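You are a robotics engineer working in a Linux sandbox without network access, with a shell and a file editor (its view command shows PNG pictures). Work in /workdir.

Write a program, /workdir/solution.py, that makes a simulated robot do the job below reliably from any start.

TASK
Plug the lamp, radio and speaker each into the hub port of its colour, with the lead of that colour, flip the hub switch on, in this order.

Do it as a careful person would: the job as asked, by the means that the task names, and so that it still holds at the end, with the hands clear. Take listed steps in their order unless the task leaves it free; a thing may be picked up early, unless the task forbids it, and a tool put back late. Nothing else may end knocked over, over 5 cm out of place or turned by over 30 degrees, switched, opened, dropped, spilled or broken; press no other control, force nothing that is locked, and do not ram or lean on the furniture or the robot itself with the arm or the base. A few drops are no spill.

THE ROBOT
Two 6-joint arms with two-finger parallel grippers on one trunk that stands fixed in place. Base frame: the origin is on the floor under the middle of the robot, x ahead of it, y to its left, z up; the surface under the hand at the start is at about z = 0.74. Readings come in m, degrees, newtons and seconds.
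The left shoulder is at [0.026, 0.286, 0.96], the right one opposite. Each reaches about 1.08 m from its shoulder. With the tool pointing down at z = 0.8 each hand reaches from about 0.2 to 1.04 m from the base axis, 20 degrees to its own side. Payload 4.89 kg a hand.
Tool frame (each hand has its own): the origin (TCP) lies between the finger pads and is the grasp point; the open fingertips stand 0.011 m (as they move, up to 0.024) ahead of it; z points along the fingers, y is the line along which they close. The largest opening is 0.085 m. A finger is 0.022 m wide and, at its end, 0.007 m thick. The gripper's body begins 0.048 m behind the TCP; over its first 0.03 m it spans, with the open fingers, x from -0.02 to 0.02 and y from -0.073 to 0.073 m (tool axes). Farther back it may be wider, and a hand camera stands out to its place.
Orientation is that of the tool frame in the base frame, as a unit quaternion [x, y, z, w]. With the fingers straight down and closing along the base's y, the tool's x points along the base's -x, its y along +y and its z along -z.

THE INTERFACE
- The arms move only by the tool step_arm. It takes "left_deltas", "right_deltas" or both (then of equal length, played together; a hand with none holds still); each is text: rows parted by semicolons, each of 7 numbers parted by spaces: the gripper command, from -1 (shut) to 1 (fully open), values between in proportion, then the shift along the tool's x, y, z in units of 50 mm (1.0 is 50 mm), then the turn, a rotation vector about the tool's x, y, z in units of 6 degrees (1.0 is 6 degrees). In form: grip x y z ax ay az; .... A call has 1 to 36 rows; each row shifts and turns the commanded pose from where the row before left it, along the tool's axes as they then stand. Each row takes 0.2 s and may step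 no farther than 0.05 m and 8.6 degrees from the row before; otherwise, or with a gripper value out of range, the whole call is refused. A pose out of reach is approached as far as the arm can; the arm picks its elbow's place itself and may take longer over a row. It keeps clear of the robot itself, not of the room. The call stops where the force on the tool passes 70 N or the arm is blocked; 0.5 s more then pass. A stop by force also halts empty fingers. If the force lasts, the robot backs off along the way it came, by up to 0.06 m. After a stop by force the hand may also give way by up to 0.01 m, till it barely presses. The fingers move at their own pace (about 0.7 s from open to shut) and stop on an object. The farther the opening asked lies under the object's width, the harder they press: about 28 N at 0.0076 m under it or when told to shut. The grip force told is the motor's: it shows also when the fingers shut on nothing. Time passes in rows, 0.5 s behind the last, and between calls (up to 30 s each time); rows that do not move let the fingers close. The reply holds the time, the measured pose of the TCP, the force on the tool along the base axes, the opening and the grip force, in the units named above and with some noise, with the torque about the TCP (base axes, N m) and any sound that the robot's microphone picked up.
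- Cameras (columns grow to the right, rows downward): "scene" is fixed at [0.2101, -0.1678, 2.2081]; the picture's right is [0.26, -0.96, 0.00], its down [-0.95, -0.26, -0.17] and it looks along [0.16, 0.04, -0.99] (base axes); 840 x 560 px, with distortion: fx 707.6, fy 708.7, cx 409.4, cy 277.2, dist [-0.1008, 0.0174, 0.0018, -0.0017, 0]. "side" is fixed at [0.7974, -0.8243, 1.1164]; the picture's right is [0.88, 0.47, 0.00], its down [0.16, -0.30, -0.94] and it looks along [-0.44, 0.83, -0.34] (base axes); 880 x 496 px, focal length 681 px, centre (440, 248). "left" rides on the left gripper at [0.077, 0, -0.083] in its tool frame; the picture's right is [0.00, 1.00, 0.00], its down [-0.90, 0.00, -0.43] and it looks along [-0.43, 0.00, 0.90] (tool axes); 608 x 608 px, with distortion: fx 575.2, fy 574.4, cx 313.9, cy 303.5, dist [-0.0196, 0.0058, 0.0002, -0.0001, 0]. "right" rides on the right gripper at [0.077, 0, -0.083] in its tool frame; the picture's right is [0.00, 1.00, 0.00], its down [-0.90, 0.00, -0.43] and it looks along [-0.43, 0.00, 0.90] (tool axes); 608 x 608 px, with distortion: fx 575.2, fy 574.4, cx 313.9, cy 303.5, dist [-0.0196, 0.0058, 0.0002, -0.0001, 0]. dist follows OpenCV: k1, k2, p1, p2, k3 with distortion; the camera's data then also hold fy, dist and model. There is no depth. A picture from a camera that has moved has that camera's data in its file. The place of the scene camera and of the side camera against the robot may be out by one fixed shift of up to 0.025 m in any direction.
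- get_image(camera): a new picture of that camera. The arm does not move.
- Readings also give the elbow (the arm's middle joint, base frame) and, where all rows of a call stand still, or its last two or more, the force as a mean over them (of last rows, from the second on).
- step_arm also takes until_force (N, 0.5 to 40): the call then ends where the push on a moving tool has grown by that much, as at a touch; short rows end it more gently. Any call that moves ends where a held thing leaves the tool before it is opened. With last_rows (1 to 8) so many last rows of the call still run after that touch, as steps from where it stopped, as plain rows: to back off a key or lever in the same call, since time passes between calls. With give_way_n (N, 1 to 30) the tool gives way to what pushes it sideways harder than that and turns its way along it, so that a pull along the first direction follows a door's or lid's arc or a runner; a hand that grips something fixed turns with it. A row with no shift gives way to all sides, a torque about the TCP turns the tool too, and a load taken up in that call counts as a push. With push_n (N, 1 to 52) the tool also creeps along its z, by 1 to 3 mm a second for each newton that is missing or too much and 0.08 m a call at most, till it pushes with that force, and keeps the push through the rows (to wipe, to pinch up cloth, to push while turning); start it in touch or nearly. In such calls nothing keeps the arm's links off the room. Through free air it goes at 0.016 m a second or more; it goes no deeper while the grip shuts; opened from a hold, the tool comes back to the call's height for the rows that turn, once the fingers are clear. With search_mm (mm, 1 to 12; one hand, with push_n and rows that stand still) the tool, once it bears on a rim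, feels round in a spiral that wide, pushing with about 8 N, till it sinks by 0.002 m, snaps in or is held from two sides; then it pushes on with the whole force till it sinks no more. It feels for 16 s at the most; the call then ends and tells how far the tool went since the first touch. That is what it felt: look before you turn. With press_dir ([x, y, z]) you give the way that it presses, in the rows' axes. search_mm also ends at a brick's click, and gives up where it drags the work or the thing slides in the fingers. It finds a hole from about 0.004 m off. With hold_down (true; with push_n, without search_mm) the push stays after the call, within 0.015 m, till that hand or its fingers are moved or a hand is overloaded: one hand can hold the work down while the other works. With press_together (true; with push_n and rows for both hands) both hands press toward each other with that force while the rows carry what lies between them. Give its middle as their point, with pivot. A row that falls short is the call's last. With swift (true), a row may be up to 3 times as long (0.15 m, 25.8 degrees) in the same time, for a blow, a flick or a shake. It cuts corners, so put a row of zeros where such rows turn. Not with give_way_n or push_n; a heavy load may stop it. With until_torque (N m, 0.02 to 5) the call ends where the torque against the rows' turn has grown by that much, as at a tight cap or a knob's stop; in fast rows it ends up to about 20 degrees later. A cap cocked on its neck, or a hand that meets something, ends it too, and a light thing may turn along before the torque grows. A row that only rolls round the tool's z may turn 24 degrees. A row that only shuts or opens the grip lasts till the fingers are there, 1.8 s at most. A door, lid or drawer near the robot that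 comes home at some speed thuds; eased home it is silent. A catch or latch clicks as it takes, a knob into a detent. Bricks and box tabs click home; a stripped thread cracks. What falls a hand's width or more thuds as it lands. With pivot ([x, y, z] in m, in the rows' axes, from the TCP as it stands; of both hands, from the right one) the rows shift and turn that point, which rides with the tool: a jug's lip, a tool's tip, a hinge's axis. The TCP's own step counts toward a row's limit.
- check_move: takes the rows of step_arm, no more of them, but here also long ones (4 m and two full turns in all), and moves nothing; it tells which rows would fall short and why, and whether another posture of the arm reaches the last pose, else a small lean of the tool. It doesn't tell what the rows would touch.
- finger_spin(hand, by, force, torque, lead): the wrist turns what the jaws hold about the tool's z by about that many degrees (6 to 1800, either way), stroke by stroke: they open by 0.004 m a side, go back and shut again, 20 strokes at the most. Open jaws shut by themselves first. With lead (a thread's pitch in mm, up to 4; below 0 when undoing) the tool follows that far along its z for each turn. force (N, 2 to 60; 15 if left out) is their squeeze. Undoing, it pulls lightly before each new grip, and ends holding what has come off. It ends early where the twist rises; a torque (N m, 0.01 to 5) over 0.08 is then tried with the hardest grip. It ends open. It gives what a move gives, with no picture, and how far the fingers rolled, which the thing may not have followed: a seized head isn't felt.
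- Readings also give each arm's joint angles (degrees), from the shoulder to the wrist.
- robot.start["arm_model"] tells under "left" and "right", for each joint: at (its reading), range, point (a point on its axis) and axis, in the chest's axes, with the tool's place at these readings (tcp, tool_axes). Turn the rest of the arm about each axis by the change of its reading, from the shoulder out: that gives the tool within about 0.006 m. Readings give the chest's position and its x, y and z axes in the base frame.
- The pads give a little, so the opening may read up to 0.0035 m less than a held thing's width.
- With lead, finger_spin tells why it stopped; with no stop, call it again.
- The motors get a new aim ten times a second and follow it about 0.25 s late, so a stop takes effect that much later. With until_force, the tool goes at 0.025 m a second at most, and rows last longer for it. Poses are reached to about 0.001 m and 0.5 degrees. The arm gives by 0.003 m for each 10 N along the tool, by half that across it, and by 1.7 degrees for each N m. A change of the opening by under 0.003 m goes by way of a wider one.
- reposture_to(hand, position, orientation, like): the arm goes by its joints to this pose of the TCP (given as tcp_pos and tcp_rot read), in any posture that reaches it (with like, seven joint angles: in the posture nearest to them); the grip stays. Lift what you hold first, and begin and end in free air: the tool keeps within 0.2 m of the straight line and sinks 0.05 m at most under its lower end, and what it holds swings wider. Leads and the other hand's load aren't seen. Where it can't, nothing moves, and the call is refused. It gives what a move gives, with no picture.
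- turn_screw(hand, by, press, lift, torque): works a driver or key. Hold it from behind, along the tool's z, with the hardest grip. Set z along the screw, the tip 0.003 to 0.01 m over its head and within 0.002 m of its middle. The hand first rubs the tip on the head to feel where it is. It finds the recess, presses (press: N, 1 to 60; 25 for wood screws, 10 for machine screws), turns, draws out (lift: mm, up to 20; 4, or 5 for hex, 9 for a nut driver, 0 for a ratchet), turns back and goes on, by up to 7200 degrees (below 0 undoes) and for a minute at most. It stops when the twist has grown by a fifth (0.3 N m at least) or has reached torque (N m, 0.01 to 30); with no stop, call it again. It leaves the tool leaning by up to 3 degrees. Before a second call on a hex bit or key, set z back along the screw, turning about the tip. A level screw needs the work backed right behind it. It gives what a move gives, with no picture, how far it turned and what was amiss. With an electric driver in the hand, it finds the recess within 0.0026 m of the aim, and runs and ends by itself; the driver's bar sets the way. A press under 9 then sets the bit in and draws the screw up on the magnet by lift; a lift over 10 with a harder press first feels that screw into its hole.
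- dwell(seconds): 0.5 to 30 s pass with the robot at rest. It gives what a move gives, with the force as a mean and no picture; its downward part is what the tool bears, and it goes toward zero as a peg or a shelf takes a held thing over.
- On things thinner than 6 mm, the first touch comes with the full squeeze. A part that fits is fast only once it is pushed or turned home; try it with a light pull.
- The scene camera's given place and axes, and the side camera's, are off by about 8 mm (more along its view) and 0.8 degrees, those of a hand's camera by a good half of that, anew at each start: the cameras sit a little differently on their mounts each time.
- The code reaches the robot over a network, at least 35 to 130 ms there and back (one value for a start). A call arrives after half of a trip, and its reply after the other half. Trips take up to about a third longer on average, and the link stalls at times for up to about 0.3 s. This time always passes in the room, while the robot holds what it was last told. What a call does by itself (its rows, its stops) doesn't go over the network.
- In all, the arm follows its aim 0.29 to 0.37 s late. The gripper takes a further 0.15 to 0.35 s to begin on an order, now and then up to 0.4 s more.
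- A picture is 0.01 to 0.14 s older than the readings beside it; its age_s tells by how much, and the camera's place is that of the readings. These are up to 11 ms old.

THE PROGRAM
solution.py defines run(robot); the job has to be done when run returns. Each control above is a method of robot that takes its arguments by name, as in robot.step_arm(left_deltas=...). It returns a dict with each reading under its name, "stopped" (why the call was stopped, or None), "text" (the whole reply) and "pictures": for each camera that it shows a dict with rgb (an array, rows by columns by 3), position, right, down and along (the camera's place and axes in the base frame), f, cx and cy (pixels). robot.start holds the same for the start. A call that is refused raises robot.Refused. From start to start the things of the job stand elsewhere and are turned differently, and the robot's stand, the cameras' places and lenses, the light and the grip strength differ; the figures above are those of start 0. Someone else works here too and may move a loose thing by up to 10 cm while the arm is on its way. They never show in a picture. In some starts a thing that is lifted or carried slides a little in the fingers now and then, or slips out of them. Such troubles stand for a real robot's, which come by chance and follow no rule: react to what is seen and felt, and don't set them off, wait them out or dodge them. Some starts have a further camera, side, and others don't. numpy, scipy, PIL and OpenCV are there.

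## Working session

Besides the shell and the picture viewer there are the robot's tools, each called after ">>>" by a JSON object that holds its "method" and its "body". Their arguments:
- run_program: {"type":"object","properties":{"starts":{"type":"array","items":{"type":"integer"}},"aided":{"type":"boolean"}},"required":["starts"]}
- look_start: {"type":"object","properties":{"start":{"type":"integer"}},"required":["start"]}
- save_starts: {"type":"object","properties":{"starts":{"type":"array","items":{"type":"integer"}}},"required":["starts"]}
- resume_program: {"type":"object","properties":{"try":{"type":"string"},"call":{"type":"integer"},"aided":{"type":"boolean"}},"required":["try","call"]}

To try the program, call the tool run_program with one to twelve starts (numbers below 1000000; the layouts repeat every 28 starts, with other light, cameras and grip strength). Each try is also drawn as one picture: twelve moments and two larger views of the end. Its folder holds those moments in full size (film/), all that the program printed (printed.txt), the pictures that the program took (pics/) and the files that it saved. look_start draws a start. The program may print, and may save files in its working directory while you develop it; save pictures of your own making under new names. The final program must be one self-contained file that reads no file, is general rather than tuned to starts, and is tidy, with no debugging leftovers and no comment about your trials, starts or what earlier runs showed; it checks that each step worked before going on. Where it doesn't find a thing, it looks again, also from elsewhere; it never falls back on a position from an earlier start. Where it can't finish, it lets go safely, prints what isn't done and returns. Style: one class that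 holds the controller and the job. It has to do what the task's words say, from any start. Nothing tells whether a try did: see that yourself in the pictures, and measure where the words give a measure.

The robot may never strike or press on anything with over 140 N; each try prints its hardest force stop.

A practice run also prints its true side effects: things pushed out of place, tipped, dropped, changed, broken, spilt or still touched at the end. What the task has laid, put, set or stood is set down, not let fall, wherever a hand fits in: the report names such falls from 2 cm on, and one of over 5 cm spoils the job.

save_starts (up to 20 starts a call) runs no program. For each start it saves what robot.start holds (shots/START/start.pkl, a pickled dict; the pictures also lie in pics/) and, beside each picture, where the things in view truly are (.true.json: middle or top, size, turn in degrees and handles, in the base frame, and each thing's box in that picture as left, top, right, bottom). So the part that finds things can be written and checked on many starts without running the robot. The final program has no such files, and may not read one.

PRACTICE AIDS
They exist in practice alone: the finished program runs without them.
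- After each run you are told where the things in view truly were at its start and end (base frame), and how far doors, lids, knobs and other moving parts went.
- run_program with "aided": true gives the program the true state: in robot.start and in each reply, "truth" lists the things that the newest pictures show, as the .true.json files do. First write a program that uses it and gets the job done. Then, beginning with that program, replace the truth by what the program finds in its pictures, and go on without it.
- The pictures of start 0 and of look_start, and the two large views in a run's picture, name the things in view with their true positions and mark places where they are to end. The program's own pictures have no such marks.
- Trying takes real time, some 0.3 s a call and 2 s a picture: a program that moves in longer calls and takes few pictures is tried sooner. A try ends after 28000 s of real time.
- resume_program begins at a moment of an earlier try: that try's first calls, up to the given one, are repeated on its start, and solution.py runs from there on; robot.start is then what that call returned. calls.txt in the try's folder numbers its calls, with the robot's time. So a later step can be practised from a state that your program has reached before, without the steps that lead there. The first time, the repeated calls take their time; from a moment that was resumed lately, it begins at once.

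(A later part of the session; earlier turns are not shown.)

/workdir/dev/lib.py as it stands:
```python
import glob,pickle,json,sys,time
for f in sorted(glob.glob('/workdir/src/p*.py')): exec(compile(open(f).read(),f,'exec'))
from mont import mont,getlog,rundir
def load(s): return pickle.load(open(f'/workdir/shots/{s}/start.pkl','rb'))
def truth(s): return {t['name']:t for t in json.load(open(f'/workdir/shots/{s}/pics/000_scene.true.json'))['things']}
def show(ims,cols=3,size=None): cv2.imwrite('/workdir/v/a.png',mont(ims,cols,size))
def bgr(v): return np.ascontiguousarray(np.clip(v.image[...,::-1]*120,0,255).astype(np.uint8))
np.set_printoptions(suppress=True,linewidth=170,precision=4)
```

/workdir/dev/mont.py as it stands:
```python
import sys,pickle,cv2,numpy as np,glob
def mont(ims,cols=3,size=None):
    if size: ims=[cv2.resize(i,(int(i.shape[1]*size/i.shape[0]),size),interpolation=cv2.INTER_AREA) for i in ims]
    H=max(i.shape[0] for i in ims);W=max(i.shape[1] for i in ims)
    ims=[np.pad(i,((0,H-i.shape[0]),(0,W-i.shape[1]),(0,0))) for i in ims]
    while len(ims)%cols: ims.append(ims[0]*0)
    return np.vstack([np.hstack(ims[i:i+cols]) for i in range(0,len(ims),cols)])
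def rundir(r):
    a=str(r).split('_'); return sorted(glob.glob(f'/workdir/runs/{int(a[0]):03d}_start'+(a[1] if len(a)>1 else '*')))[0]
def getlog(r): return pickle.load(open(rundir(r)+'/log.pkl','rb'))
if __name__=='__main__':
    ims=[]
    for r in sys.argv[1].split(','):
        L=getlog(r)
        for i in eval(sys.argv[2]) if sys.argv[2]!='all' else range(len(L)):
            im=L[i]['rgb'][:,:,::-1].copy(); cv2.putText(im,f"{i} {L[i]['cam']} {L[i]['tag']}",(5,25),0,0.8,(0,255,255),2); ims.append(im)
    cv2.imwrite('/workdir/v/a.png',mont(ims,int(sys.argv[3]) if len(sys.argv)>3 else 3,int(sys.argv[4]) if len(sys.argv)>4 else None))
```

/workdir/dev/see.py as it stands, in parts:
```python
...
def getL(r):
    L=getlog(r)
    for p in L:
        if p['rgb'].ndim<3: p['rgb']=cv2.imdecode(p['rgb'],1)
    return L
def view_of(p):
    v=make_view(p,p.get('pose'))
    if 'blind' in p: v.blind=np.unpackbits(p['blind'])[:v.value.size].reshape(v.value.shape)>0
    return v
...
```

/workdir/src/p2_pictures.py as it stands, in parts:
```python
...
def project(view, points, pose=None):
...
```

```bash
cd /workdir && cat src/p2_pictures.py src/p4_plugs.py
```

```text
# ---------------------------------------------------------------- pictures

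def hue_gap(hue, colour):
    return np.abs((hue - COLOURS[colour].hue + 180) % 360 - 180)


def make_view(picture, pose=None):
    """A picture with its camera, scaled so that the grey table comes out neutral and about 1."""
    rgb = picture["rgb"].astype(np.float32)
    pixels = rgb[::4, ::4].reshape(-1, 3) + 1
    pixels = pixels[pixels.max(1) > 0.6 * np.percentile(pixels.max(1), 85)]
    greyness = pixels[:, 2] / pixels[:, 0]
    grey = pixels[(greyness > 0.5) & (greyness < 1.25) & (pixels[:, 1] < 1.2 * pixels[:, 0])]
    grey = grey if len(grey) > 200 else pixels
    greyness = grey[:, 2] / grey[:, 0]
    white = np.median(grey[greyness >= 0.93 * np.percentile(greyness, 80)], axis=0)
    image = (rgb / white).astype(np.float32)
    hue, saturation, value = cv2.split(cv2.cvtColor(cv2.GaussianBlur(image, (0, 0), 0.7), cv2.COLOR_RGB2HSV))
    masks = {name: (hue_gap(hue, name) < colour.spread) & (saturation > colour.saturation) & (value * saturation > 0.16)
             for name, colour in COLOURS.items()}
    if pose is None:
        pose = frame(picture["position"], picture["along"], picture["right"])
    return SimpleNamespace(
        image=image, masks=masks, hue=hue, value=value, saturation=saturation, pose=pose,
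        focal=np.array([picture["f"], picture.get("fy", picture["f"])]),
        centre=np.array([picture["cx"], picture["cy"]]),
        dist=np.array(picture.get("dist", np.zeros(5)), float), blind=np.zeros(value.shape, bool),
        hidden={}, outlines={})


def project(view, points, pose=None):
    local = place(inverse(view.pose if pose is None else pose), points)
    depth = np.maximum(local[..., 2], 1e-3)
    x, y = np.clip(local[..., 0] / depth, -1.5, 1.5), np.clip(local[..., 1] / depth, -1.5, 1.5)
    k1, k2, p1, p2, k3 = view.dist
    r2 = x * x + y * y
    radial = 1 + r2 * (k1 + r2 * (k2 + r2 * k3))
    bent = [x * radial + 2 * p1 * x * y + p2 * (r2 + 2 * x * x), y * radial + p1 * (r2 + 2 * y * y) + 2 * p2 * x * y]
    return np.stack(bent, -1) * view.focal + view.centre


def rays(view, pixels):
    flat = ((np.asarray(pixels, float) - view.centre) / view.focal).reshape(-1, 1, 2)
    flat = cv2.undistortPoints(flat, np.eye(3), view.dist).reshape(-1, 2)
    return np.column_stack([flat, np.ones(len(flat))]) @ view.pose[:3, :3].T


def on_level(view, pixels, height):
    """Where the rays through these pixels meet a level plane."""
    ray, eye = rays(view, pixels), view.pose[:3, 3]
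    return eye + ray * ((height - eye[2]) / np.minimum(ray[:, 2], -1e-3))[:, None]


def level_scale(view, height):
    """Pixels per metre on a level plane, in the middle of the picture."""
    return view.focal[0] * -view.pose[2, 2] / (view.pose[2, 3] - height)


def sample(layer, pixels, outside=0.0):
    """Interpolated values of a picture layer at any array of pixels."""
    pixels = np.asarray(pixels, np.float32)
    grid = pixels if pixels.ndim == 3 else pixels.reshape(-1, 1, 2)
    values = cv2.remap(layer.astype(np.float32), grid, None, cv2.INTER_LINEAR, borderValue=(outside,) * 3)
    return values.reshape(pixels.shape[:-1] + layer.shape[2:])


def level_grid(centre, half, step):
    """Points of a level square; the first index runs along x, the second along y."""
    span = np.arange(-half, half + step / 2, step)
    return np.stack(np.meshgrid(span, span, [0.0], indexing="ij"), -1)[:, :, 0] + centre


def outline_mask(view, solids, nearer_than=np.inf):
    """The pixels that convex solids cover."""
    mask = np.zeros(view.value.shape, np.uint8)
    for points in solids:
        depth = place(inverse(view.pose), points)[:, 2]
        points = points[(depth > 0.015) & (depth < nearer_than)]
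        if len(points) > 2:
            cv2.fillConvexPoly(mask, cv2.convexHull(np.round(project(view, points)).astype(np.int32)), 1)
    return mask > 0


def disc(radius):
    return cv2.getStructuringElement(cv2.MORPH_ELLIPSE, (2 * int(round(radius)) + 1,) * 2)


def grown(mask, radius):
    return cv2.dilate(mask.astype(np.uint8), disc(radius)) > 0


def opened(mask, radius):
    return cv2.morphologyEx(mask.astype(np.uint8), cv2.MORPH_OPEN, disc(radius)) > 0


def closed(mask, radius):
    return cv2.morphologyEx(mask.astype(np.uint8), cv2.MORPH_CLOSE, disc(radius)) > 0


def blobs(mask, least=1):
    count, labels, stats, _ = cv2.connectedComponentsWithStats(mask.astype(np.uint8))
    return [labels == i for i in range(1, count) if stats[i, cv2.CC_STAT_AREA] >= least]


def tint(view, colour):
    """How strongly each pixel shows this colour; any grey gives zero."""
    return view.image @ np.array(COLOURS[colour].mix, np.float32)


def coloured(view):
    """Pixels of any strong colour."""
    return (view.saturation > 0.4) & (view.saturation * view.value > 0.15) & ~view.blind


def find_edges(layer, pixels, normals, reach, least):
    """Along each outward normal, how far off the layer falls most steeply, and whether it falls clearly."""
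    steps = np.arange(-reach - 3, reach + 3.01, 0.5)
    profile = sample(layer, pixels[:, None] + steps[None, :, None] * normals[:, None])
    slope = -gaussian_filter1d(profile, 1.6, axis=1, order=1)
    rows, inner = np.arange(len(pixels)), slice(6, len(steps) - 6)
    best = 6 + np.argmax(slope[:, inner] * (1 - 0.3 * (steps[inner] / reach) ** 2), axis=1)
    before, peak, after = slope[rows, best - 1], slope[rows, best], slope[rows, best + 1]
    nudge = np.clip((before - after) / (2 * np.minimum(before - 2 * peak + after, -1e-9)), -1, 1)
    inside, outside = profile[rows, best - 5], profile[rows, best + 5]
    return steps[best] + 0.5 * nudge, (inside - outside > least) & (outside < 0.6 * inside)


def rim_points(half_x, half_y, each=12):
    """Points on the sides of a level rectangle and their outward directions."""
    along = np.linspace(-0.75, 0.75, each)[:, None]
    sides = np.array([[1, 0, 0], [0, 1, 0], [-1, 0, 0], [0, -1, 0]], float)
    points = [(out + along * np.cross(UP, out)) * [half_x, half_y, 0] for out in sides]
    return np.vstack(points), np.repeat(sides, each, axis=0)


def rim_edges(view, layer, points, outward, reach, least):
    """Measured edge pixels for the rim of a level shape, their normals and which of them are good."""
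    pixels = project(view, points)
    tangent = project(view, points + 1e-4 * np.cross(UP, outward)) - pixels
    normals = tangent[:, ::-1] * [1, -1] / np.linalg.norm(tangent, axis=1)[:, None]
    normals *= np.sign(np.sum(normals * (project(view, points + 1e-4 * outward) - pixels), axis=1))[:, None]
    offset, good = find_edges(layer, pixels, normals, reach, least)
    return pixels + offset[:, None] * normals, normals, good & (sample(view.blind, pixels, 1.0) < 0.1)


# ---------------------------------------------------------------- plugs

def plug_parts(kind):
    """Body, strain relief and shell of a plug, each as points and a radius round their hull."""
    plug = PLUGS[kind]
    x, y, length = plug.body[0] / 2 - ROUNDING, plug.body[1] / 2 - ROUNDING, plug.body[2]
    body = box_corners((-x, -y, ROUNDING - length), (x, y, -ROUNDING))
    relief = np.array([[0, 0, -length], [0, 0, -length - 0.014]])
    x, y = plug.shell[0] / 2, plug.shell[1] / 2
    return (body, ROUNDING), (relief, plug.relief), (box_corners((-x, -y, 0), (x, y, plug.shell[2])), 0.0)


def body_middle(kind, pose):
    return place(pose, (0, 0, -PLUGS[kind].body[2] / 2))


def pixels_per_metre(view, point):
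    return view.focal[0] / max(place(inverse(view.pose), point)[2], 0.02)


def part_distances(view, kind, pose, pixels):
    """How far these pixels lie outside the outline of each part of a plug, in pixels."""
    scale, distances = pixels_per_metre(view, pose[:3, 3]), []
    for points, radius in plug_parts(kind):
        corners = project(view, place(pose, points))
        sides = corners[1:] - corners[0]
        sides = sides[:, ::-1] * [1, -1] / (np.linalg.norm(sides, axis=1)[:, None] + 1e-9)
        ways = np.vstack([sides, -sides, COMPASS]).T
        distances.append((pixels @ ways - (corners @ ways).max(0)).max(1) - radius * scale)
    return distances


def colour_distance(view, kind, pose, pixels):
    """How far these pixels lie outside the coloured part of a plug, of which the shell may hide some."""
    body, relief, shell = part_distances(view, kind, pose, pixels)
    if place(inverse(pose), view.pose[:3, 3])[2] > 0:
        body = np.maximum(body, -shell)
    return np.minimum(body, relief)


def hidden(view, colour):
    """Pixels where something else may hide this colour."""
    if colour not in view.hidden:
        others = np.any([mask for name, mask in view.masks.items() if name != colour], axis=0)
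        view.hidden[colour] = view.blind | grown(others, 3)
    return view.hidden[colour]


def colour_outline(view, colour):
    """The pixels along the outlines of everything in this colour."""
    if colour not in view.outlines:
        lines, _ = cv2.findContours(closed(view.masks[colour], 1).astype(np.uint8), cv2.RETR_LIST, cv2.CHAIN_APPROX_NONE)
        pixels = np.vstack([line[:, 0] for line in lines] + [np.zeros((0, 2), int)])
        inside = np.all((pixels > 1) & (pixels < np.array(view.value.shape[::-1]) - 2), axis=1)
        view.outlines[colour] = pixels[inside & ~hidden(view, colour)[pixels[:, 1], pixels[:, 0]]].astype(float)
    return view.outlines[colour]


def key_on_plug(view, colour, kind, pose):
    """Mask the colour by how strong it is on this plug, which sheen or shade may have changed."""
    strength = cv2.GaussianBlur(tint(view, colour), (0, 0), 0.7)
    body = outline_mask(view, [place(pose, plug_parts(kind)[0][0])]) & ~view.blind
    if body.any():
        others = [mask for name, mask in view.masks.items() if name != colour]
        level = max(0.5 * np.percentile(strength[body], 60), 0.06)
        view.masks[colour] = (strength > level) & (view.saturation > 0.22) & ~np.any(others, axis=0)
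        view.outlines.pop(colour, None)


def fit_plug(views, colour, kind, guess, across, spread):
    """The pose whose outline fits the pictures best.

    `spread` is how far the guess may be off: in mm square to `across`, along it and along the plug,
    then in degrees about these three axes.
    """
    spread = np.r_[np.array(spread[:3]) / 1000, np.radians(spread[3:])]
    middle = frame(body_middle(kind, guess), guess[:3, 2], np.cross(across, guess[:3, 2]))
    offset = inverse(middle) @ guess

    def unpack(x):
        return middle @ motion(x[:3] * spread[:3], x[3:6] * spread[3:]) @ offset

    def misses(x, outlines, soft):
        pose = unpack(x)
        miss = np.concatenate([colour_distance(view, kind, pose, pixels) for view, pixels in zip(views, outlines)])
        miss -= 0.6 * x[6]
        return np.r_[np.sign(miss) * soft * np.sqrt(np.log1p((miss / soft) ** 2)), 2 * x]

    x = np.zeros(7)
    for reach, soft in ((0.006, 5.0), (0.0025, 2.0), (0.001, 1.0)):
        outlines, pose = [], unpack(x)
        for view in views:
            pixels, scale = colour_outline(view, colour), pixels_per_metre(view, pose[:3, 3])
            pixels = pixels[part_distances(view, kind, pose, pixels)[0] < 0.006 * scale]
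            outlines.append(pixels[np.abs(colour_distance(view, kind, pose, pixels)) < reach * scale + 1.5])
        x = least_squares(misses, x, args=(outlines, soft), max_nfev=6, xtol=1e-3, ftol=1e-3).x
    return unpack(x)


def plug_match(view, colour, kind, pose):
    """From 0 to 1, how well the colour fills the plug's outline and keeps out of its surroundings."""
    scale = pixels_per_metre(view, pose[:3, 3])
    middle = project(view, body_middle(kind, pose))
    pixels = middle + level_grid(np.zeros(3), 0.017, 0.0007)[..., :2].reshape(-1, 2) * scale
    seen = sample(hidden(view, colour), pixels, 1.0) < 0.5
    filled = sample(view.masks[colour], pixels) > 0.5
    body = part_distances(view, kind, pose, pixels)[0]
    distance = colour_distance(view, kind, pose, pixels)
    inside, near = (distance < -0.7) & (body < 0.006 * scale), (distance > 0.7) & (body < 0.003 * scale + 1)
    if np.sum(inside & seen) < 0.25 * np.sum(inside):
        return 0.0
    return np.sum(filled & inside & seen) / np.sum((inside | near & filled) & seen)


def lying_plug(kind, middle, toward, table, on_edge=False):
    """The pose of a plug that lies on a level with the middle of its body here."""
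    thick, wide, long = PLUGS[kind].body
    origin = np.array([middle[0], middle[1], table + (wide if on_edge else thick) / 2]) + heading(toward) * long / 2
    return frame(origin, heading(toward), heading(toward + 90) if on_edge else UP)


def mean_match(views, colour, kind, pose):
    return np.mean([plug_match(view, colour, kind, pose) for view in views])


def fit_lying(views, colour, kind, guess, level):
    """A plug's pose on a level: flat on it, unless a tilted, rolled or raised one fits clearly better."""
    across, free, match = np.cross(guess[:3, 2], UP), guess, 0.0
    for roll in (0.0, 0.9, -0.9):
        fit = fit_plug(views, colour, kind, guess @ motion(rotvec=(0, 0, roll)), across, (2, 4, 4, 15, 8, 15))
        match, free = max((match, free), (mean_match(views, colour, kind, fit), fit), key=lambda pair: pair[0])
        if match > 0.92:
            break
    flat = lying_plug(kind, body_middle(kind, free), bearing(free[:3, 2]), level, abs(free[2, 0]) < 0.7)
    flat = fit_plug(views, colour, kind, flat, across, (0.1, 4, 4, 15, 0.3, 0.3))
    return flat if mean_match(views, colour, kind, flat) > match - 0.025 else free


def plug_clues(view, colour, guess):
    """Layers that score each pixel: as an edge in each of eight directions, as a plug's body and as its shell."""
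    smooth = cv2.GaussianBlur(view.image, (0, 0), 1.0)
    light = smooth.mean(2) + 0.1
    down, right = np.gradient(smooth, axis=(0, 1))
    slopes = np.stack([np.linalg.norm(right * x + down * y, axis=2) / light for x, y in COMPASS[:24:3].tolist()])
    edges = (slopes - np.roll(slopes, 4, 0)).clip(0) / (cv2.dilate(slopes.max(0), disc(3)) + 0.02)
    purity = tint(view, colour) / light * (hue_gap(view.hue, colour) < 20)
    near = outline_mask(view, [place(guess, box_corners((-0.008, -0.008, -0.025), (0.008, 0.008, 0.005)))])
    full = max(np.percentile(np.append(purity[near & ~view.blind], 0), 90), 0.4)
    painted = np.clip(4 * purity / full - 1.3, 0, 1)
    layers = [*1.5 * (edges - 0.25), 3 * painted - 2, -1.5 * painted]
    return np.stack([cv2.GaussianBlur(np.float32(layer * ~view.blind), (0, 0), 0.8) for layer in layers])


def plug_pattern(view, kind, pose):
    """Pixels along the edges of a plug's body and shell and all over them, each with the layer of clues for it."""
    scale = pixels_per_metre(view, pose[:3, 3])
    shell_first = place(inverse(pose), view.pose[:3, 3])[2] > 0
    edges = []
    for is_shell, (points, radius) in enumerate(plug_parts(kind)[::2]):
        hull = cv2.convexHull(project(view, place(pose, points)).astype(np.float32))[:, 0]
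        for start, side in zip(hull, np.roll(hull, -1, 0) - hull):
            along, outward = unit(side), unit(side[::-1] * [1, -1])
            steps = np.arange(0.0003, np.linalg.norm(side) / scale, 0.0006)[:, None]
            labels = np.tile((round(bearing(outward) / 22.5) % 8, is_shell), (len(steps), 1))
            edges.append(np.hstack([start + (outward * radius + along * steps) * scale, labels]))
    edges = np.vstack(edges)
    body, relief, shell = part_distances(view, kind, pose, edges[:, :2])
    shown = np.where(edges[:, 3], (body > 0) | shell_first, (relief > 0) & ((shell > 0) | ~shell_first))
    grid = project(view, body_middle(kind, pose)) + level_grid(0, 0.024, 0.0009).reshape(-1, 3)[:, :2] * scale
    grid = grid[np.all((grid > edges[:, :2].min(0)) & (grid < edges[:, :2].max(0)), axis=1)]
    body, _, shell = part_distances(view, kind, pose, grid)
    body = np.maximum(body, -shell) if shell_first else body
    faces = [grid[body < -1], grid[(body > 1) & (shell < -1)]]
    return np.vstack([edges[shown, :2], *faces]), np.r_[edges[shown, 2], [8] * len(faces[0]), [9] * len(faces[1])]


def slide_scores(view, clues, kind, pose, shifts):
    """How well a plug fits the clues after each of these shifts."""
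    pixels, layers = plug_pattern(view, kind, pose)
    middle, (height, width) = body_middle(kind, pose), view.value.shape
    moves = np.round(project(view, middle + shifts) - project(view, middle)) @ (1, width)
    places = np.round(pixels) @ (1, width) + layers * width * height
    return clues.take(places.astype(int) + moves.astype(int)[..., None], mode="clip").sum(-1)


def between_pads(kind, middle, pitch, roll):
    """A held plug's pose in the tool frame, from the middle of its body and its turns in degrees."""
    turned = motion(middle * [1, 0, 1], (0, np.radians(pitch), 0)) @ motion(rotvec=(0, 0, np.radians(roll)))
    return turned @ motion((0, 0, PLUGS[kind].body[2] / 2))


def possible_rolls(kind, width, near):
    """The rolls at which a plug's body or shell holds the pads this far apart, the likeliest first."""
    rolls = 10 * (round(near / 10) + np.arange(-9, 10))
    spans = np.abs([np.sin(np.radians(rolls)), np.cos(np.radians(rolls))])
    misses = np.abs(PLUGS[kind].felt @ spans - width).min(0) - 0.0008 * (rolls % 90 == 0)
    return sorted(rolls[misses <= max(misses.min(), 0.0004)], key=lambda roll: abs(roll - near) + 25 * (roll % 90 > 0))


def fit_held(views, colour, kind, tool, guess, width):
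    """A plug's pose in the tool frame, sought wherever it may have slid between the pads, and each view's score."""
    clues = [plug_clues(view, colour, tool @ guess) for view in views]
    start = body_middle(kind, guess) * [1, 0, 1]
    lean, lie = np.degrees([np.arctan2(guess[0, 2], guess[2, 2]), np.arctan2(*guess[1, :2])])
    rolls = possible_rolls(kind, width, lie)

    def best_of(middle, reach, step, pitches, tried, sways=(0,)):
        slides = level_grid(0, reach, step).reshape(-1, 3)[:, [0, 2, 1]]
        shifts = (slides + np.outer(sways, (0, 1, 0))[:, None]) @ tool[:3, :3].T
        for pitch, roll in product(pitches, tried):
            pose = tool @ between_pads(kind, middle, pitch, roll)
            scores = np.array([slide_scores(*seen, kind, pose, shifts).max(0) for seen in zip(views, clues)])
            change = np.sum((middle + slides - start) ** 2, axis=1) / 0.002 ** 2 + ((pitch - lean) / 7) ** 2
            total = scores.sum(0) - 5 * np.log1p(change) - 12 * (roll != rolls[0])
            yield total.max(), middle + slides[np.argmax(total)], pitch, roll, scores[:, np.argmax(total)]

    def refined(*search):
        return max(best_of(*search), key=lambda fit: fit[0])[1:]

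    middle, pitch, _, _ = refined(start, 0.0075, 0.0005, lean + np.arange(-40, 41, 5), rolls[:1])
    middle, pitch, roll, _ = refined(middle, 0.003, 0.0005, pitch + np.array([-6, 0, 6]), rolls)
    middle, pitch, roll, scores = refined(middle, 0.001, 0.0002, pitch + np.arange(-5, 6), [roll], (0, -0.0005, 0.0005))
    return between_pads(kind, middle, pitch, roll), scores


def is_across(plug, way):
    """Whether a plug's width, rather than its thickness, lies along this direction."""
    return bool(abs(plug[:3, 1] @ way) > abs(plug[:3, 0] @ way))


def lies_flat(plug):
    return abs(plug[2, 1]) < 0.5


def find_plugs(view, colour, table, ignore):
    """All plugs of this colour that lie in view, the best match first."""
    scale = level_scale(view, table)
    mask = view.masks[colour] & ~ignore
    mask = closed(mask, max(1, 0.0008 * scale)) | closed(mask, 0.003 * scale) & hidden(view, colour) & ~view.blind
    found = []
    for blob in blobs(opened(mask, 0.0026 * scale), 10):
        spots = on_level(view, np.argwhere(blob)[:, ::-1], table + 0.004)
        size = cv2.minAreaRect(spots[:, :2].astype(np.float32))[1]
        if min(size) > 0.028 or max(size) < 0.008 or max(size) > 0.07:
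            continue
        depth = cv2.distanceTransform(blob.astype(np.uint8), cv2.DIST_L2, 3)[blob]
        middle = spots[depth > 0.8 * depth.max()].mean(0)
        tails = mask & grown(blob, 0.006 * scale) & ~grown(blob, 0.0015 * scale)
        guesses = []
        for tail in sorted(blobs(tails, 4), key=np.sum)[-3:]:
            toward = bearing(middle - on_level(view, [np.argwhere(tail).mean(0)[::-1]], table + 0.004)[0])
            for kind, on_edge in product(PLUGS, (False, True)):
                pose = lying_plug(kind, middle, toward, table, on_edge)
                guesses.append(SimpleNamespace(kind=kind, pose=pose, match=plug_match(view, colour, kind, pose)))
        fits = [guess for guess in sorted(guesses, key=lambda guess: -guess.match)[:3] if guess.match > 0.55]
        for fit in fits:
            fit.pose = fit_plug([view], colour, fit.kind, fit.pose, np.cross(fit.pose[:3, 2], UP), (1, 4, 4, 15, 4, 8))
            fit.match = plug_match(view, colour, fit.kind, fit.pose) - 0.03 * abs(fit.pose[2, 1])
        if fits:
            found.append(max(fits, key=lambda fit: fit.match))
    return sorted(found, key=lambda fit: -fit.match)


def cable_spots(mask, scale):
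    """Pixels every few mm along a cable, each with the cable's direction in the picture."""
    thin = mask & ~grown(opened(mask, 0.0032 * scale), 0.004 * scale)
    pixels, spots = np.argwhere(thin)[:, ::-1].astype(float), []
    free = np.ones(len(pixels), bool)
    while free.any():
        distance = np.linalg.norm(pixels - pixels[np.argmax(free)], axis=1)
        free &= distance > 0.005 * scale
        near = pixels[distance < 0.009 * scale]
        if len(near) > 8:
            extent, axes = np.linalg.eigh(np.cov(near.T))
            if extent[1] > max(5 * extent[0], (0.003 * scale) ** 2):
                spots.append((near.mean(0), axes[:, 1]))
    return spots
```

```bash
cd /workdir && ls; cat dev/ev.sh dev/tr.sh; ls dev; dev/ev.sh 29 | cut -c1-200 | head -80
```

```text
dev
pics
runs
shots
solution.py
src
start0
v
#!/bin/bash
# ev.sh run : notable events of all starts of a run
for d in /workdir/runs/$(printf %03d $1)_start*; do echo "== ${d##*/} $(tail -1 $d/trace.txt | cut -c1-30)"
grep -E " X |relay [a-z]|has_slid True|sees_socket False|is_home False| sweep [a-z]|tip_up|Error|Trace|left the tool|! 20|! 3 20 (sank )?\[|slot 0\.[0-7]|recover" $d/trace.txt | sed -E 's/ +/ /g; s/ p[0-9]+//; s/\.[0-9] / /; s/ \[.*//; s/^ //' | cut -c1-80 | tr '\n' ';'; echo
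grep " fit " $d/trace.txt | python3 -c "
import sys,re
for l in sys.stdin:
    m=re.search(r'p(-?\d+) r(-?\d+) \[(.*)\] err \[(.*)\]',l)
    if not m: continue
    s=[float(x) for x in m[3].split()]; e=[abs(float(x)) for x in m[4].split()]
    if min(s)<20 or max(e[:2])>1.6 or e[2]>2.2 or int(m[2])%180: print('  ',re.sub(' +',' ',l.strip()))
"
echo "   tilts $(grep truth $d/trace.txt | sed 's/.*tilt//' | tr -d '\n')"; done
#!/bin/bash
# tr.sh run_start [from to]  (lines whose call number lies between from and to)
d=$(ls -d /workdir/runs/$(printf %03d ${1%_*})_start${1#*_})
awk -v a=${2:-0} -v b=${3:-9999} '($1+0>=a && $1+0<=b) || $1+0==0' $d/trace.txt | grep -v -E "has_slid False|= find_plug|= centred|= lies_free True|= lies_back True|= is_covered False| set_down |find_device|cable_across None|= sees_socket True|= aim |= is_home True| withdraw |= clear_grip \[| insert | hand_over |measure_held|calibrate|^  File|^    [a-z~]|^ +[~^]+$|${X:-zzz}" | sed -e 's/the force on the tool changed by as much as was asked.*got/touch/; s/ 0\.7[0-9]*\]/]/; s/ view//; s/  */ /g; s/= plug_in_view/piv/; s/\(pick [a-z]*\).*/\1/; s/\(shut [a-z]* [0-9.]*\) .*/\1/; s/ [0-9] ([a-z]* hand)://' | cut -c1-130
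base.py
cal.py
coll2.py
collect.py
e1.py
e2.py
e3.py
e4.py
ed.py
ev.sh
harness.py
held.pkl
held2.pkl
kin.py
lay.py
lib.py
lint.py
mk.py
mk.sh
mont.py
new_held.py
o1
o2
off.py
see.py
sheet.py
sheet2.py
src_v1
t1.py
t10.py
t11.py
t12.py
t13.py
t14.py
t15.py
t16.py
t17.py
t18.py
t19.py
t2.py
t20.py
t21.py
t22.py
t23.py
t24.py
t25.py
t26.py
t27.py
t28.py
t29.py
t3.py
t4.py
t5.py
t6.py
t7.py
t8.py
t9.py
tr.sh
try_fit.py
util.py
x1.py
x_hook.py
x_lift.py
x_push.py
x_radio.py
x_sort.py
x_stop.py
x_tip.py
x_tol.py
== 029_start35 360 619.1 p82 real 1063 s
26 46 relay blue;46 95 relay red;63 138 relay yellow;209 379 ! 2 (right hand): the held thing left the tool;209 379 X hand_over a move was stopped: stopped in row 2 (right hand): the held ;209 379 rec
   tilts  1 2 1 1 -0 2
== 029_start36 584 1048.8 p136 real 1833 s
26 46 relay blue;45 93 relay red;65 144 relay yellow;189 362 sweep right -1;251 468 X pick the fingers did not shut on it;251 468 recover;295 558 sweep right 1;359 661 X hand_over the second hand did 
   tilts  1 2 -0 -0 2 -0 -0 1 1
== 029_start37 311 555.9 p76 real 983 s
26 46 relay blue;44 98 relay yellow;223 411 X pick the fingers did not shut on it;223 411 recover;310 552 recover;
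   116 226.4 p30 fit [-7.2 18.6] p90 r-90 [123. 70.] err [ 0.2 -0.2 0.7]
   125 239.6 p32 fit [-6.7 30.9] p-1 r-90 [60. 64.] err [-0. -0.5 0.4]
   tilts  1 -0 -0 3 1 4
== 029_start38 305 548.4 p74 real 923 s
28 51 relay blue;46 98 relay yellow;304 544 recover;
   tilts  1 1 -1 1 -0 3
== 029_start39 305 562.6 p77 real 983 s
26 44 relay blue;42 88 relay yellow;60 135 relay red;304 558 recover;
   tilts  -0 3 1 -0 1 4
== 029_start40 370 679.2 p85 real 1196 s
26 45 relay blue;45 95 relay yellow;53 115 ! 9 (left hand): the held thing left the tool;53 115 X set_down a move was stopped: stopped in row 9 (left hand): the held thi;53 115 recover;62 131 relay re
   270 506.6 p65 fit [-19.4 22. ] p138 r0 [-13. 276.] err [ 8.7 -0.6 5. ]
   tilts  1 2 1 -0 3 -0 3
== 029_start42 323 618.8 p78 real 1080 s
26 46 relay blue;45 103 relay yellow;167 333 sweep right -1;243 465 sweep right -1;268 507 ! 1 (left hand): the held thing left the tool;268 507 X hand_over a move was stopped: stopped in row 1 (left 
   115 237.4 p30 fit [-8.2 18.5] p90 r-90 [105. 65.] err [0.9 0.3 1.1]
   123 249.8 p32 fit [-7.3 32. ] p-1 r-90 [69. 91.] err [-0.7 -0.1 0.4]
   194 380.1 p49 fit [-8. 19.] p90 r-90 [94. 67.] err [ 0.7 -0.6 0.2]
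   202 392.0 p51 fit [-7.8 31. ] p0 r-90 [86. 80.] err [ 0.2 -0.1 0.5]
   tilts  -0 2 1 1 -0 -0 1 1
== 029_start81 362 680.5 p97 real 1108 s
36 63 = sees_socket False;36 63 tip_up;62 112 = sees_socket False;62 112 tip_up;79 149 relay blue;97 194 relay yellow;141 285 = has_slid True;237 451 X attempt the plug is not where it was;237 451 rec
   tilts  3 -0 4 0
```

```bash
cd /workdir && cat dev/harness.py 2>/dev/null | head -150; cat dev/see.py
```

```text
# ================================================================ development harness
import pickle, time, base64, traceback, zlib
RESUME = None
STOP_AFTER = None
LOG, LINES, SNAPS, STACK, FITS = [], [], [], [], []
STATE = ('mounts', 'opening', 'table', 'hub', 'devices', 'seated', 'held', 'overturned', 'arms', 'strayed')
T0 = time.time()
class Wrap:
    def __init__(s, r): s.r = r; s.start = r.start; s.n = 0; s.Refused = r.Refused; s.t = 0; s.truth = {}; s.last = r.start
    def __getattr__(s, name):
        def f(**k):
            s.n += 1
            o = getattr(s.r, name)(**k)
            s.t = o.get('time', s.t)
            if name == 'get_image':
                p = dict(o['pictures'][k['camera']]); p['cam'] = k['camera']; p['tag'] = STACK[-1] if STACK else ''
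                p['read'] = {a: b for a, b in s.last.items() if a not in ('pictures', 'text')}; p['fits'] = []; p['call'] = s.n
                p['rgb'] = cv2.imencode('.png', p['rgb'])[1]
                p['truth'] = {t['name']: t for t in o.get('truth', [])}
                LOG.append(p)
                if len(LOG) % 8 == 0: pickle.dump(LOG, open('log.pkl', 'wb'))
            else:
                s.last = o
                extra = [l for l in o['text'].splitlines() if 'heard' in l]
                opts = {a: b for a, b in k.items() if 'deltas' not in a and a != 'press_dir'}
                if o.get('stopped') or extra or 'push_n' in opts:
                    say('!', *opts.values(), (o.get('stopped') or '').replace('stopped in row', '').replace('; the commanded pose is now the measured one', '').replace('it sank and bears again, or is held from two sides', 'sank'), *extra, *[l.split(':')[1] for l in o['text'].splitlines() if 'first touch' in l], *[np.round(o[h + '_contact_force']).tolist() for h in HANDS if h + '_deltas' in k])
            return o
        return f
def say(*a):
    LINES.append('%3d %5.1f p%-2d ' % (W.n, W.t, len(LOG)) + ' ' * len(STACK) + ' '.join(str(x) for x in a))
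    with open('trace.txt', 'a') as f: f.write(LINES[-1] + '\n')
    if W.t > LIMIT[0]: LIMIT[0] = 1e9; raise KeyboardInterrupt
LIMIT = [1100]
def short(x):
    if isinstance(x, np.ndarray) and x.shape == (4, 4):
        return '<%.1f %.1f %.1f z%.0f/%.1f x%.0f>' % (*x[:3, 3] * 1e3, bearing(x[:3, 2]), np.degrees(np.arcsin(np.clip(x[2, 2], -1, 1))), bearing(x[:3, 0]))
    if isinstance(x, np.ndarray): return str(np.round(x, 3).tolist()) if x.size < 7 else 'arr'
    if isinstance(x, (list, tuple)): return '[' + ' '.join(short(i) for i in x[:4]) + ']'
    if isinstance(x, SimpleNamespace): return 'view' if hasattr(x, 'image') else short(list(vars(x).values()))
    if isinstance(x, float): return '%.4f' % x
    return str(x)
def traced(name, fn):
    def f(self, *a, **k):
        if name in SNAP_AT:
            SNAPS.append((W.n, name, short(a), pickle.dumps({s: getattr(self, s) for s in STATE if hasattr(self, s)})))
            pickle.dump(SNAPS, open('snaps.pkl', 'wb'))
        if name not in QUIET: say(name, *[short(x) for x in a])
        STACK.append(name)
        try: o = fn(self, *a, **k)
        except RuntimeError as e:
            STACK.pop()
            if not getattr(e, 'said', 0): say('X', name, e); e.said = 1
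            raise
        STACK.pop()
        if name in QUIET or o is not None: say('=', name, short(o), *([short(h.pose) for h in self.held.values()] if name == 'measure_held' else []))
        if STOP_AFTER and STOP_AFTER(name, a): raise KeyboardInterrupt
        return o
    return f
SNAP_AT = ('switch_on', 'attempt', 'check_plugs', 'sort_leads', 'relay')
QUIET = ('is_covered', 'lies_free', 'lies_back', 'centred', 'cable_across', 'is_home', 'sees_socket', 'find_plug', 'plug_in_view', 'clear_grip', 'has_slid', 'measure_held')
SKIP = ('tool joints width reaches socket solids lift_needed bulk play way move follow travel settle feel grip parked bring look viewpoint '
        'turns_freely table_spots solid_mask has_room quarter_turns holding false_alarm look_down search course loose_ends laying_pose is_handy ways_to_spots ways_along_lanes holds stretched relay_plans covered_length try_to lead_pixels push look_at overviews overview note_devices front_grip body_grip look_at_held over_socket run __init__ meeting_pose surface port_mask fixed_colour hub_mask cable_in_view other_end undone on_ground clutter own_pixels room_round laying_way lead_grips hands_for facings pickers connect let_go inspect take_over pinch find_hub').split()
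for _n, _f in list(vars(Job).items()):
    if callable(_f) and _n not in SKIP and not _n.startswith('_'): setattr(Job, _n, traced(_n, _f))
_look = Job.look
def _look2(self, *a, **k):
    v = _look(self, *a, **k); v.log = LOG[-1]; v.log['pose'] = v.pose; v.log['blind'] = np.packbits(v.blind); return v
Job.look = _look2
_match = plug_match
def plug_match(view, colour, kind, pose):
    m = _match(view, colour, kind, pose)
    if hasattr(view, 'log'): view.log['fits'].append((colour, kind, pose, m))
    return m
_fc = fit_cameras
def fit_cameras(*a):
    o = _fc(*a); say('calib', short(o[0]), '%.2f' % o[2], len(a[0])); return o
_grip = Job.grip
def _grip2(self, hand, opening):
    _grip(self, hand, opening)
    if opening == 0: say('shut', hand, '%.1f' % (self.width(hand) * 1e3), self.now[hand + '_finger_force'], short(self.tool(hand)))
Job.grip = _grip2
def run(robot):
    global W
    W = Wrap(robot)
    try:
        if RESUME:
            job = Job.__new__(Job); job.robot = W; job.scenes = {}; job.current = set(); job.strayed = set(); job.switched = False; W.n = RESUME[0]; job.now = robot.start if 'left_tcp_pos' in robot.start else W.dwell(seconds=0.5)
            vars(job).update(pickle.loads(zlib.decompress(base64.b64decode(RESUME[1]))))
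            DEV(job)
        else:
            DEV(Job(W))
    except KeyboardInterrupt: pass
    except Exception as e:
        LINES.append('' if isinstance(e, RuntimeError) else traceback.format_exc(limit=-3)); print('ended by', repr(e))
    finally:
        say('real %.0f s' % (time.time() - T0))
        open('trace.txt', 'w').write('\n'.join(LINES) + '\n')
        pickle.dump(LOG, open('log.pkl', 'wb')); pickle.dump(SNAPS, open('snaps.pkl', 'wb'))
_lah = Job.look_at_held
def _lah2(self, hand, hands):
    views = _lah(self, hand, hands); h = self.held[hand]; pose = self.tool(hand) @ h.pose
    for v in views: v.log['prior'] = (h.colour, h.kind, pose, hand)
    t = views[-1].log['truth'].get(f'{h.colour} lead usb-{h.kind.lower()} plug')
    if t and len(hands) == 1:
        c = place(pose, (0, 0, PLUGS[h.kind].shell[2] - t['size'][2] / 2))
        say('truth', np.round(pose[:3, :3].T @ (t['centre'] - c) * 1e3, 1), 'tilt %.0f' % (t['tilt'] - 90 - np.degrees(np.arcsin(pose[2, 2]))))
    return views
Job.look_at_held = _lah2
def DEV(job):
    if job.hub is not None: job.calibrate = lambda: None
    job.run()
_slot = slot_colour
def slot_colour(*a):
    o = _slot(*a)
    if o == o: say('slot %.2f' % o)
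    return o
_settle = Job.settle
def _settle2(self, hand, goal, within=0.0005):
    _settle(self, hand, goal, within); d, t = apart(self.tool(hand), goal)
    if d > within or t > 0.6: say('unsettled', hand, np.round(place(inverse(goal), self.tool(hand)[:3, 3]) * 1e3, 1), '%.1f' % t, np.round(self.now[hand + '_contact_force']))
Job.settle = _settle2
_sd = Job.set_down
def _sd2(self, hand):
    h = self.held[hand]; w = self.laying_way(hand, h, self.tool(hand))[1]
    if w: say('lay', h.kind, '%.3f' % h.trail, '%.3f' % getattr(h, 'cost', 0), np.round(place(inverse(self.hub), w[-1][:3, 3])[:2], 3))
    _sd(self, hand)
Job.set_down = _sd2

_fh = fit_held
def fit_held(views, colour, kind, tool, guess, width):
    o = _fh(views, colour, kind, tool, guess, width); pose = tool @ o[0]
    for v, sc in zip(views, o[1]): v.log['fits'].append((colour, kind, pose, sc))
    t = views[-1].log['truth'].get(f'{colour} lead usb-{kind.lower()} plug') or views[0].log['truth'].get(f'{colour} lead usb-{kind.lower()} plug')
    e = t and np.round(tool[:3, :3].T @ (t['centre'] - place(pose, (0, 0, PLUGS[kind].shell[2] - t['size'][2] / 2))) * 1e3, 1)
    say('fit', np.round(o[0][::2, 3][:2] * 1e3, 1), 'p%.0f r%.0f' % tuple(np.degrees([np.arctan2(o[0][0, 2], o[0][2, 2]), np.arctan2(*o[0][1, :2])])), o[1].round(), 'err', e)
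    return o
"""see.py run_start [idx expr] [cols] [size] [z] : logged pictures with fits; z = zoom on the last fit"""
from lib import *
def getL(r):
    L=getlog(r)
    for p in L:
        if p['rgb'].ndim<3: p['rgb']=cv2.imdecode(p['rgb'],1)
    return L
def view_of(p):
    v=make_view(p,p.get('pose'))
    if 'blind' in p: v.blind=np.unpackbits(p['blind'])[:v.value.size].reshape(v.value.shape)>0
    return v
def zoom(v,kind,pose,half=0.03,n=400):
    sc=pixels_per_metre(v,pose[:3,3]); c=project(v,place(pose,(0,0,-0.005)))
    g=np.stack(np.meshgrid(np.linspace(-half,half,n),np.linspace(-half,half,n)),-1)*sc+c
    im=np.ascontiguousarray(np.clip(cv2.remap(v.image,g.astype(np.float32),None,cv2.INTER_CUBIC)[...,::-1]*150,0,255).astype(np.uint8))
    d=colour_distance(v,kind,pose,g.reshape(-1,2)).reshape(n,n); sh=part_distances(v,kind,pose,g.reshape(-1,2))[2].reshape(n,n)
    px=2*half*sc/n
    im[np.abs(sh)<0.5*px]=(255,255,0); im[np.abs(d)<0.5*px]=(0,255,0)
    bl=sample(v.blind,g)>0.5; im[bl^grown(bl,1)]=(255,0,255)
    return im
if __name__=='__main__':
    a=sys.argv[1:]; z='z' in a; a=[x for x in a if x!='z']; ims=[]
    for spec in a[0].split('+'):
      r,idx=(spec.split(':',1)+['all'])[:2]
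      L=getL(r)
      for i in (range(len(L)) if idx=='all' else eval('np.r_[%s]'%idx)):
        p=L[i]; v=view_of(p); t=f"{r} {i%len(L)} {p['cam'][0]} {p['tag']}"
        if z and p['fits']:
            c,k,pose,m=p['fits'][-1]; im=zoom(v,k,pose); t+=' %.2f'%m
        else:
            im=np.clip(v.image[...,::-1]*140,0,255).astype(np.uint8).copy(); im[v.blind^grown(v.blind,1)]=(255,0,255)
            if z: im=cv2.resize(im,(400,400),interpolation=cv2.INTER_AREA)
        cv2.putText(im,t,(3,20),0,0.5 if z else 0.75,(255,255,255),1 if z else 2); ims.append(im)
    show(ims,int(a[1]) if len(a)>1 else 4,int(a[2]) if len(a)>2 else 400)
```

```bash
cd /workdir && dev/tr.sh 29_81 215 400 | head -90; python3 dev/see.py 29_81:59:71 4 400
```

```text
215 415.4 p59 shut right 15.9
220 421.8 p61 fit [-6.1 32. ] p1 r0 [ 81. 335.] err [0.9 0. 0.9]
221 426.5 p61 aim right -1
223 428.9 p62 truth [ 0.2 -0.5 0.5] tilt 0
227 433.2 p62 unsettled right [ 0.6 -0.3 -0.3] 0.5 [-1. 0. -1.]
228 437.1 p62 ! 3 20 sank heard: snap [-0.0001, 0.0001, -0.0064] [-0.0, -0.0, 1.0]
231 441.8 p62 attempt yellow C
233 444.0 p63 piv [C <602.6 -95.1 743.1 z-112/-0.1 x160> 0.7878]
235 447.5 p64 piv [C <602.0 -96.4 743.1 z-112/-0.1 x165> 0.9846]
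237 451.8 p65 piv None
237 451.8 p65 X attempt the plug is not where it was
237 451.8 p65 recover
238 455.3 p65 attempt yellow C
240 458.6 p66 piv [C <815.4 61.0 775.6 z28/-0.2 x118> 0.7991]
242 461.9 p67 piv [C <602.7 -96.3 743.1 z-113/-0.1 x161> 0.9876]
244 465.3 p68 piv None
244 465.3 p68 X attempt the plug is not where it was
244 465.3 p68 recover
245 468.7 p68 relay yellow
247 472.1 p69 piv None
249 474.7 p70 piv [C <602.1 -96.1 743.1 z-112/-0.1 x164> 0.9845]
256 485.1 p71 unsettled right [ 0.2 -1.3 -0.6] 0.3 [ 0. -0. -0.]
258 487.9 p71 shut right 11.3
258 487.9 p71 lay C 0.000 0.020 [-0.191 -0.206]
262 493.9 p71 ! 3 touch [-0.0, 0.0, -0.0]
264 496.9 p71 attempt yellow C
266 499.1 p72 piv [C <595.2 -92.4 743.1 z-125/0.1 x142> 0.9875]
268 503.2 p73 piv None
268 503.2 p73 X attempt the plug is not where it was
268 503.2 p73 recover
269 506.7 p73 attempt yellow C
271 510.8 p74 piv [C <594.9 -92.7 743.1 z-125/0.1 x141> 0.9255]
273 515.9 p75 piv None
273 515.9 p75 X attempt the plug is not where it was
273 515.9 p75 recover
274 519.3 p75 relay yellow
276 522.5 p76 piv [C <594.7 -92.6 743.1 z-125/0.1 x142> 0.9846]
285 535.8 p77 shut right 10.8
285 535.8 p77 lay C 0.000 0.020 [-0.191 -0.206]
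291 544.2 p77 attempt yellow C
293 546.3 p78 piv [C <595.6 -91.0 743.1 z-129/-0.0 x142> 0.9903]
295 550.6 p79 piv None
295 550.6 p79 X attempt the plug is not where it was
295 550.6 p79 recover
296 554.0 p79 attempt yellow C
298 558.1 p80 piv [C <595.0 -90.8 743.1 z-129/0.1 x138> 0.9905]
300 561.7 p81 piv [C <595.8 -91.5 743.0 z-128/0.3 x74> 0.8203]
300 561.7 p81 relay yellow
300 561.7 p81 piv [C <595.0 -90.8 743.1 z-129/0.1 x138> 0.9905]
308 573.9 p82 shut right 11.3
308 573.9 p82 lay C 0.000 0.020 [-0.191 -0.206]
314 583.2 p82 attempt yellow C
316 585.4 p83 piv [C <597.6 -90.2 743.1 z-134/0.1 x134> 0.8703]
318 588.3 p84 piv [C <804.5 25.2 775.5 z32/0.1 x122> 0.9272]
321 596.9 p85 piv None
321 596.9 p85 relay yellow
321 596.9 p85 piv [C <597.6 -90.2 743.1 z-134/0.1 x134> 0.8703]
321 596.9 p85 piv [C <804.5 25.2 775.5 z32/0.1 x122> 0.9272]
329 613.8 p86 unsettled right [-0.7 -0.6 -0.4] 0.5 [-0. -1. -0.]
331 616.5 p86 shut right 1.3
331 616.5 p86 lay C 0.056 0.076 [-0.083 -0.212]
333 622.8 p86 ! heard: pop [-1.0, 0.0, 0.0]
337 628.9 p86 attempt yellow C
339 632.9 p87 piv None
341 636.8 p88 piv None
343 639.4 p89 piv None
345 642.2 p90 piv None
347 646.1 p91 piv None
349 647.9 p92 piv None
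351 650.0 p93 piv None
351 650.0 p93 X attempt the plug is out of reach
351 650.0 p93 recover
352 653.2 p93 attempt yellow C
354 657.3 p94 piv [C <830.1 120.5 775.8 z37/0.0 x127> 0.7515]
356 660.9 p95 piv None
358 666.4 p96 piv None
358 666.4 p96 relay yellow
358 666.4 p96 piv [C <830.1 120.5 775.8 z37/0.0 x127> 0.7515]
358 666.4 p96 piv None
360 675.0 p97 X centred the lead has moved
360 675.0 p97 recover
361 678.7 p97 recover
362 680.5 p97 real 1108 s
```

View /workdir/v/a.png

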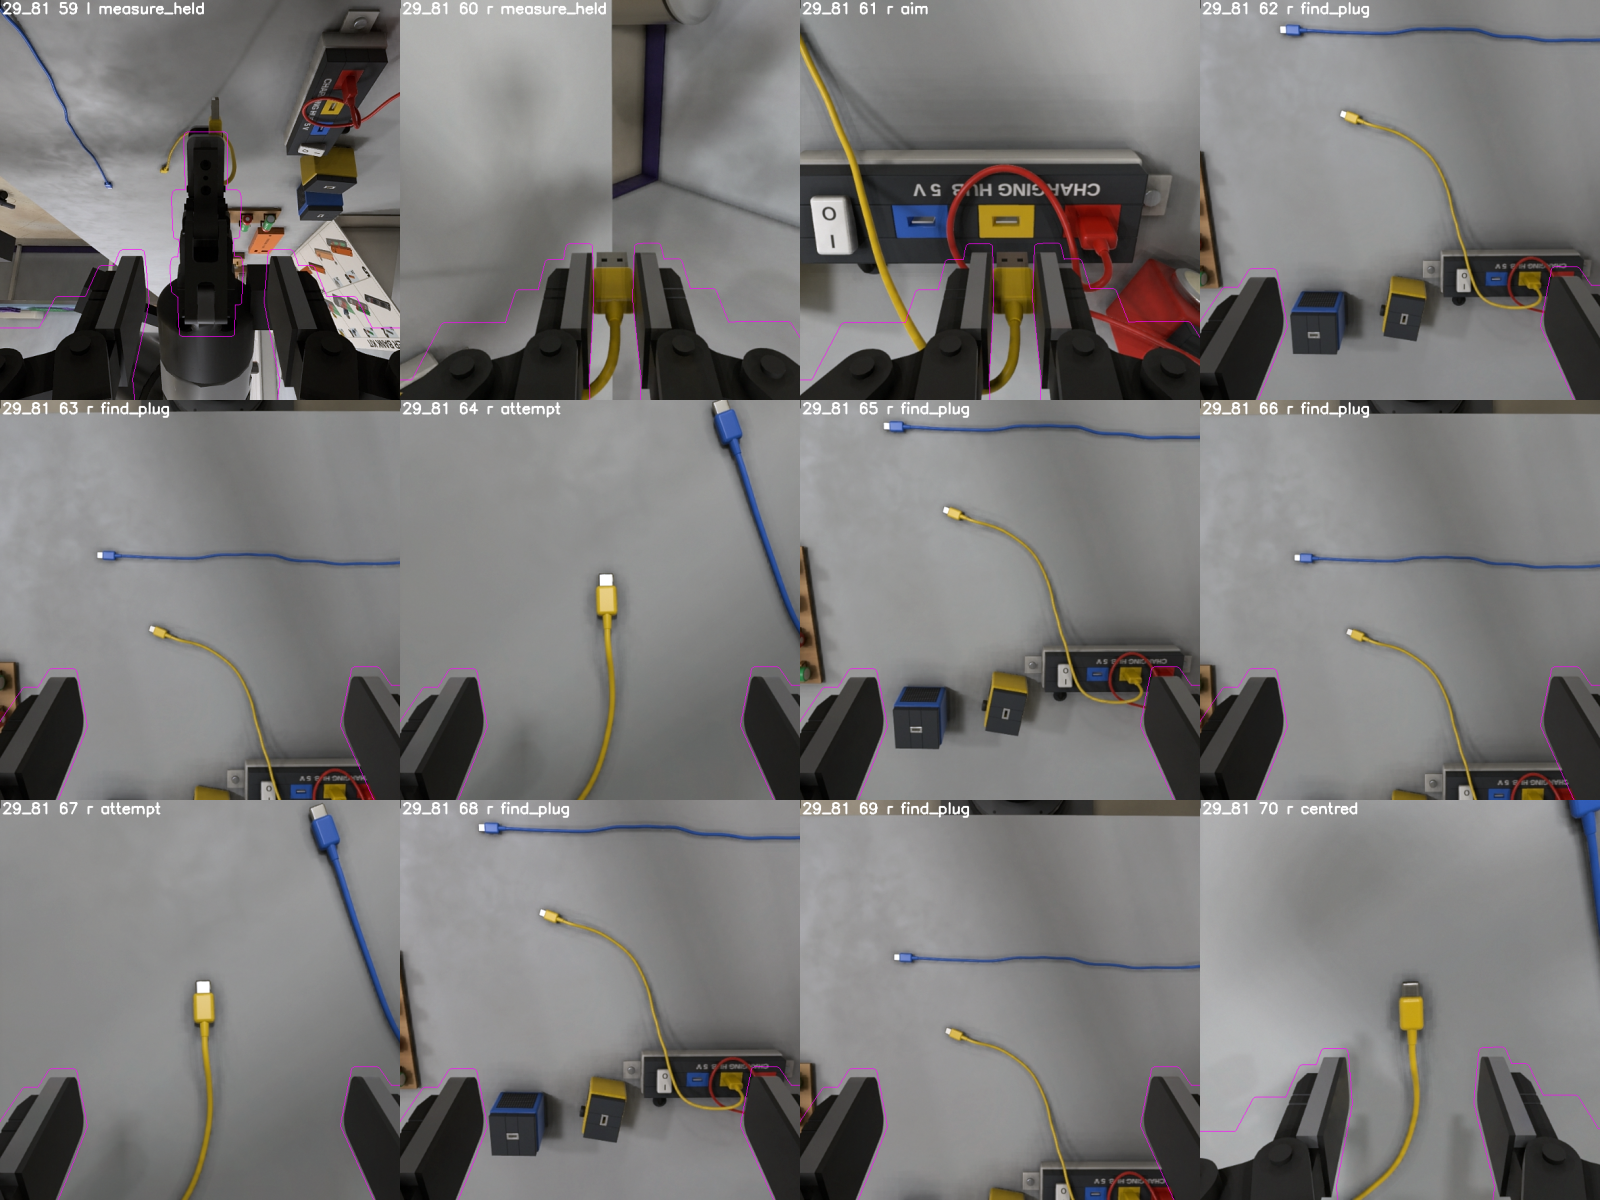

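```bash
cd /workdir/dev && cat lib.py | head -40; cat > t30.py <<'E'
from see import *
L=getL('29_81')
for i in (64,67,72,62,68):
    v=view_of(L[i]); t=L[i]['truth']['yellow lead usb-c plug']; c=np.array(t['centre'])+[0.001,0.004,0.003]
    px=project(v,c).round().astype(int)
    s=v.saturation[px[1]-2:px[1]+3,px[0]-2:px[0]+3].mean(); print(i,px,s.round(2),v.hue[px[1],px[0]].round(),v.value[px[1],px[0]].round(2),L[i]['rgb'][px[1],px[0]])
E
python3 t30.py
```

```text
import glob,pickle,json,sys,time
for f in sorted(glob.glob('/workdir/src/p*.py')): exec(compile(open(f).read(),f,'exec'))
from mont import mont,getlog,rundir
def load(s): return pickle.load(open(f'/workdir/shots/{s}/start.pkl','rb'))
def truth(s): return {t['name']:t for t in json.load(open(f'/workdir/shots/{s}/pics/000_scene.true.json'))['things']}
def show(ims,cols=3,size=None): cv2.imwrite('/workdir/v/a.png',mont(ims,cols,size))
def bgr(v): return np.ascontiguousarray(np.clip(v.image[...,::-1]*120,0,255).astype(np.uint8))
np.set_printoptions(suppress=True,linewidth=170,precision=4)
64 [317 317] 0.47 45.0 1.62 [195 172  91]
67 [314 327] 0.47 45.0 1.59 [212 186  97]
72 [325 325] 0.5 45.0 1.56 [179 156  78]
62 [236 180] 0.55 46.0 1.66 [214 187  93]
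68 [235 178] 0.55 44.0 1.67 [198 171  86]
```

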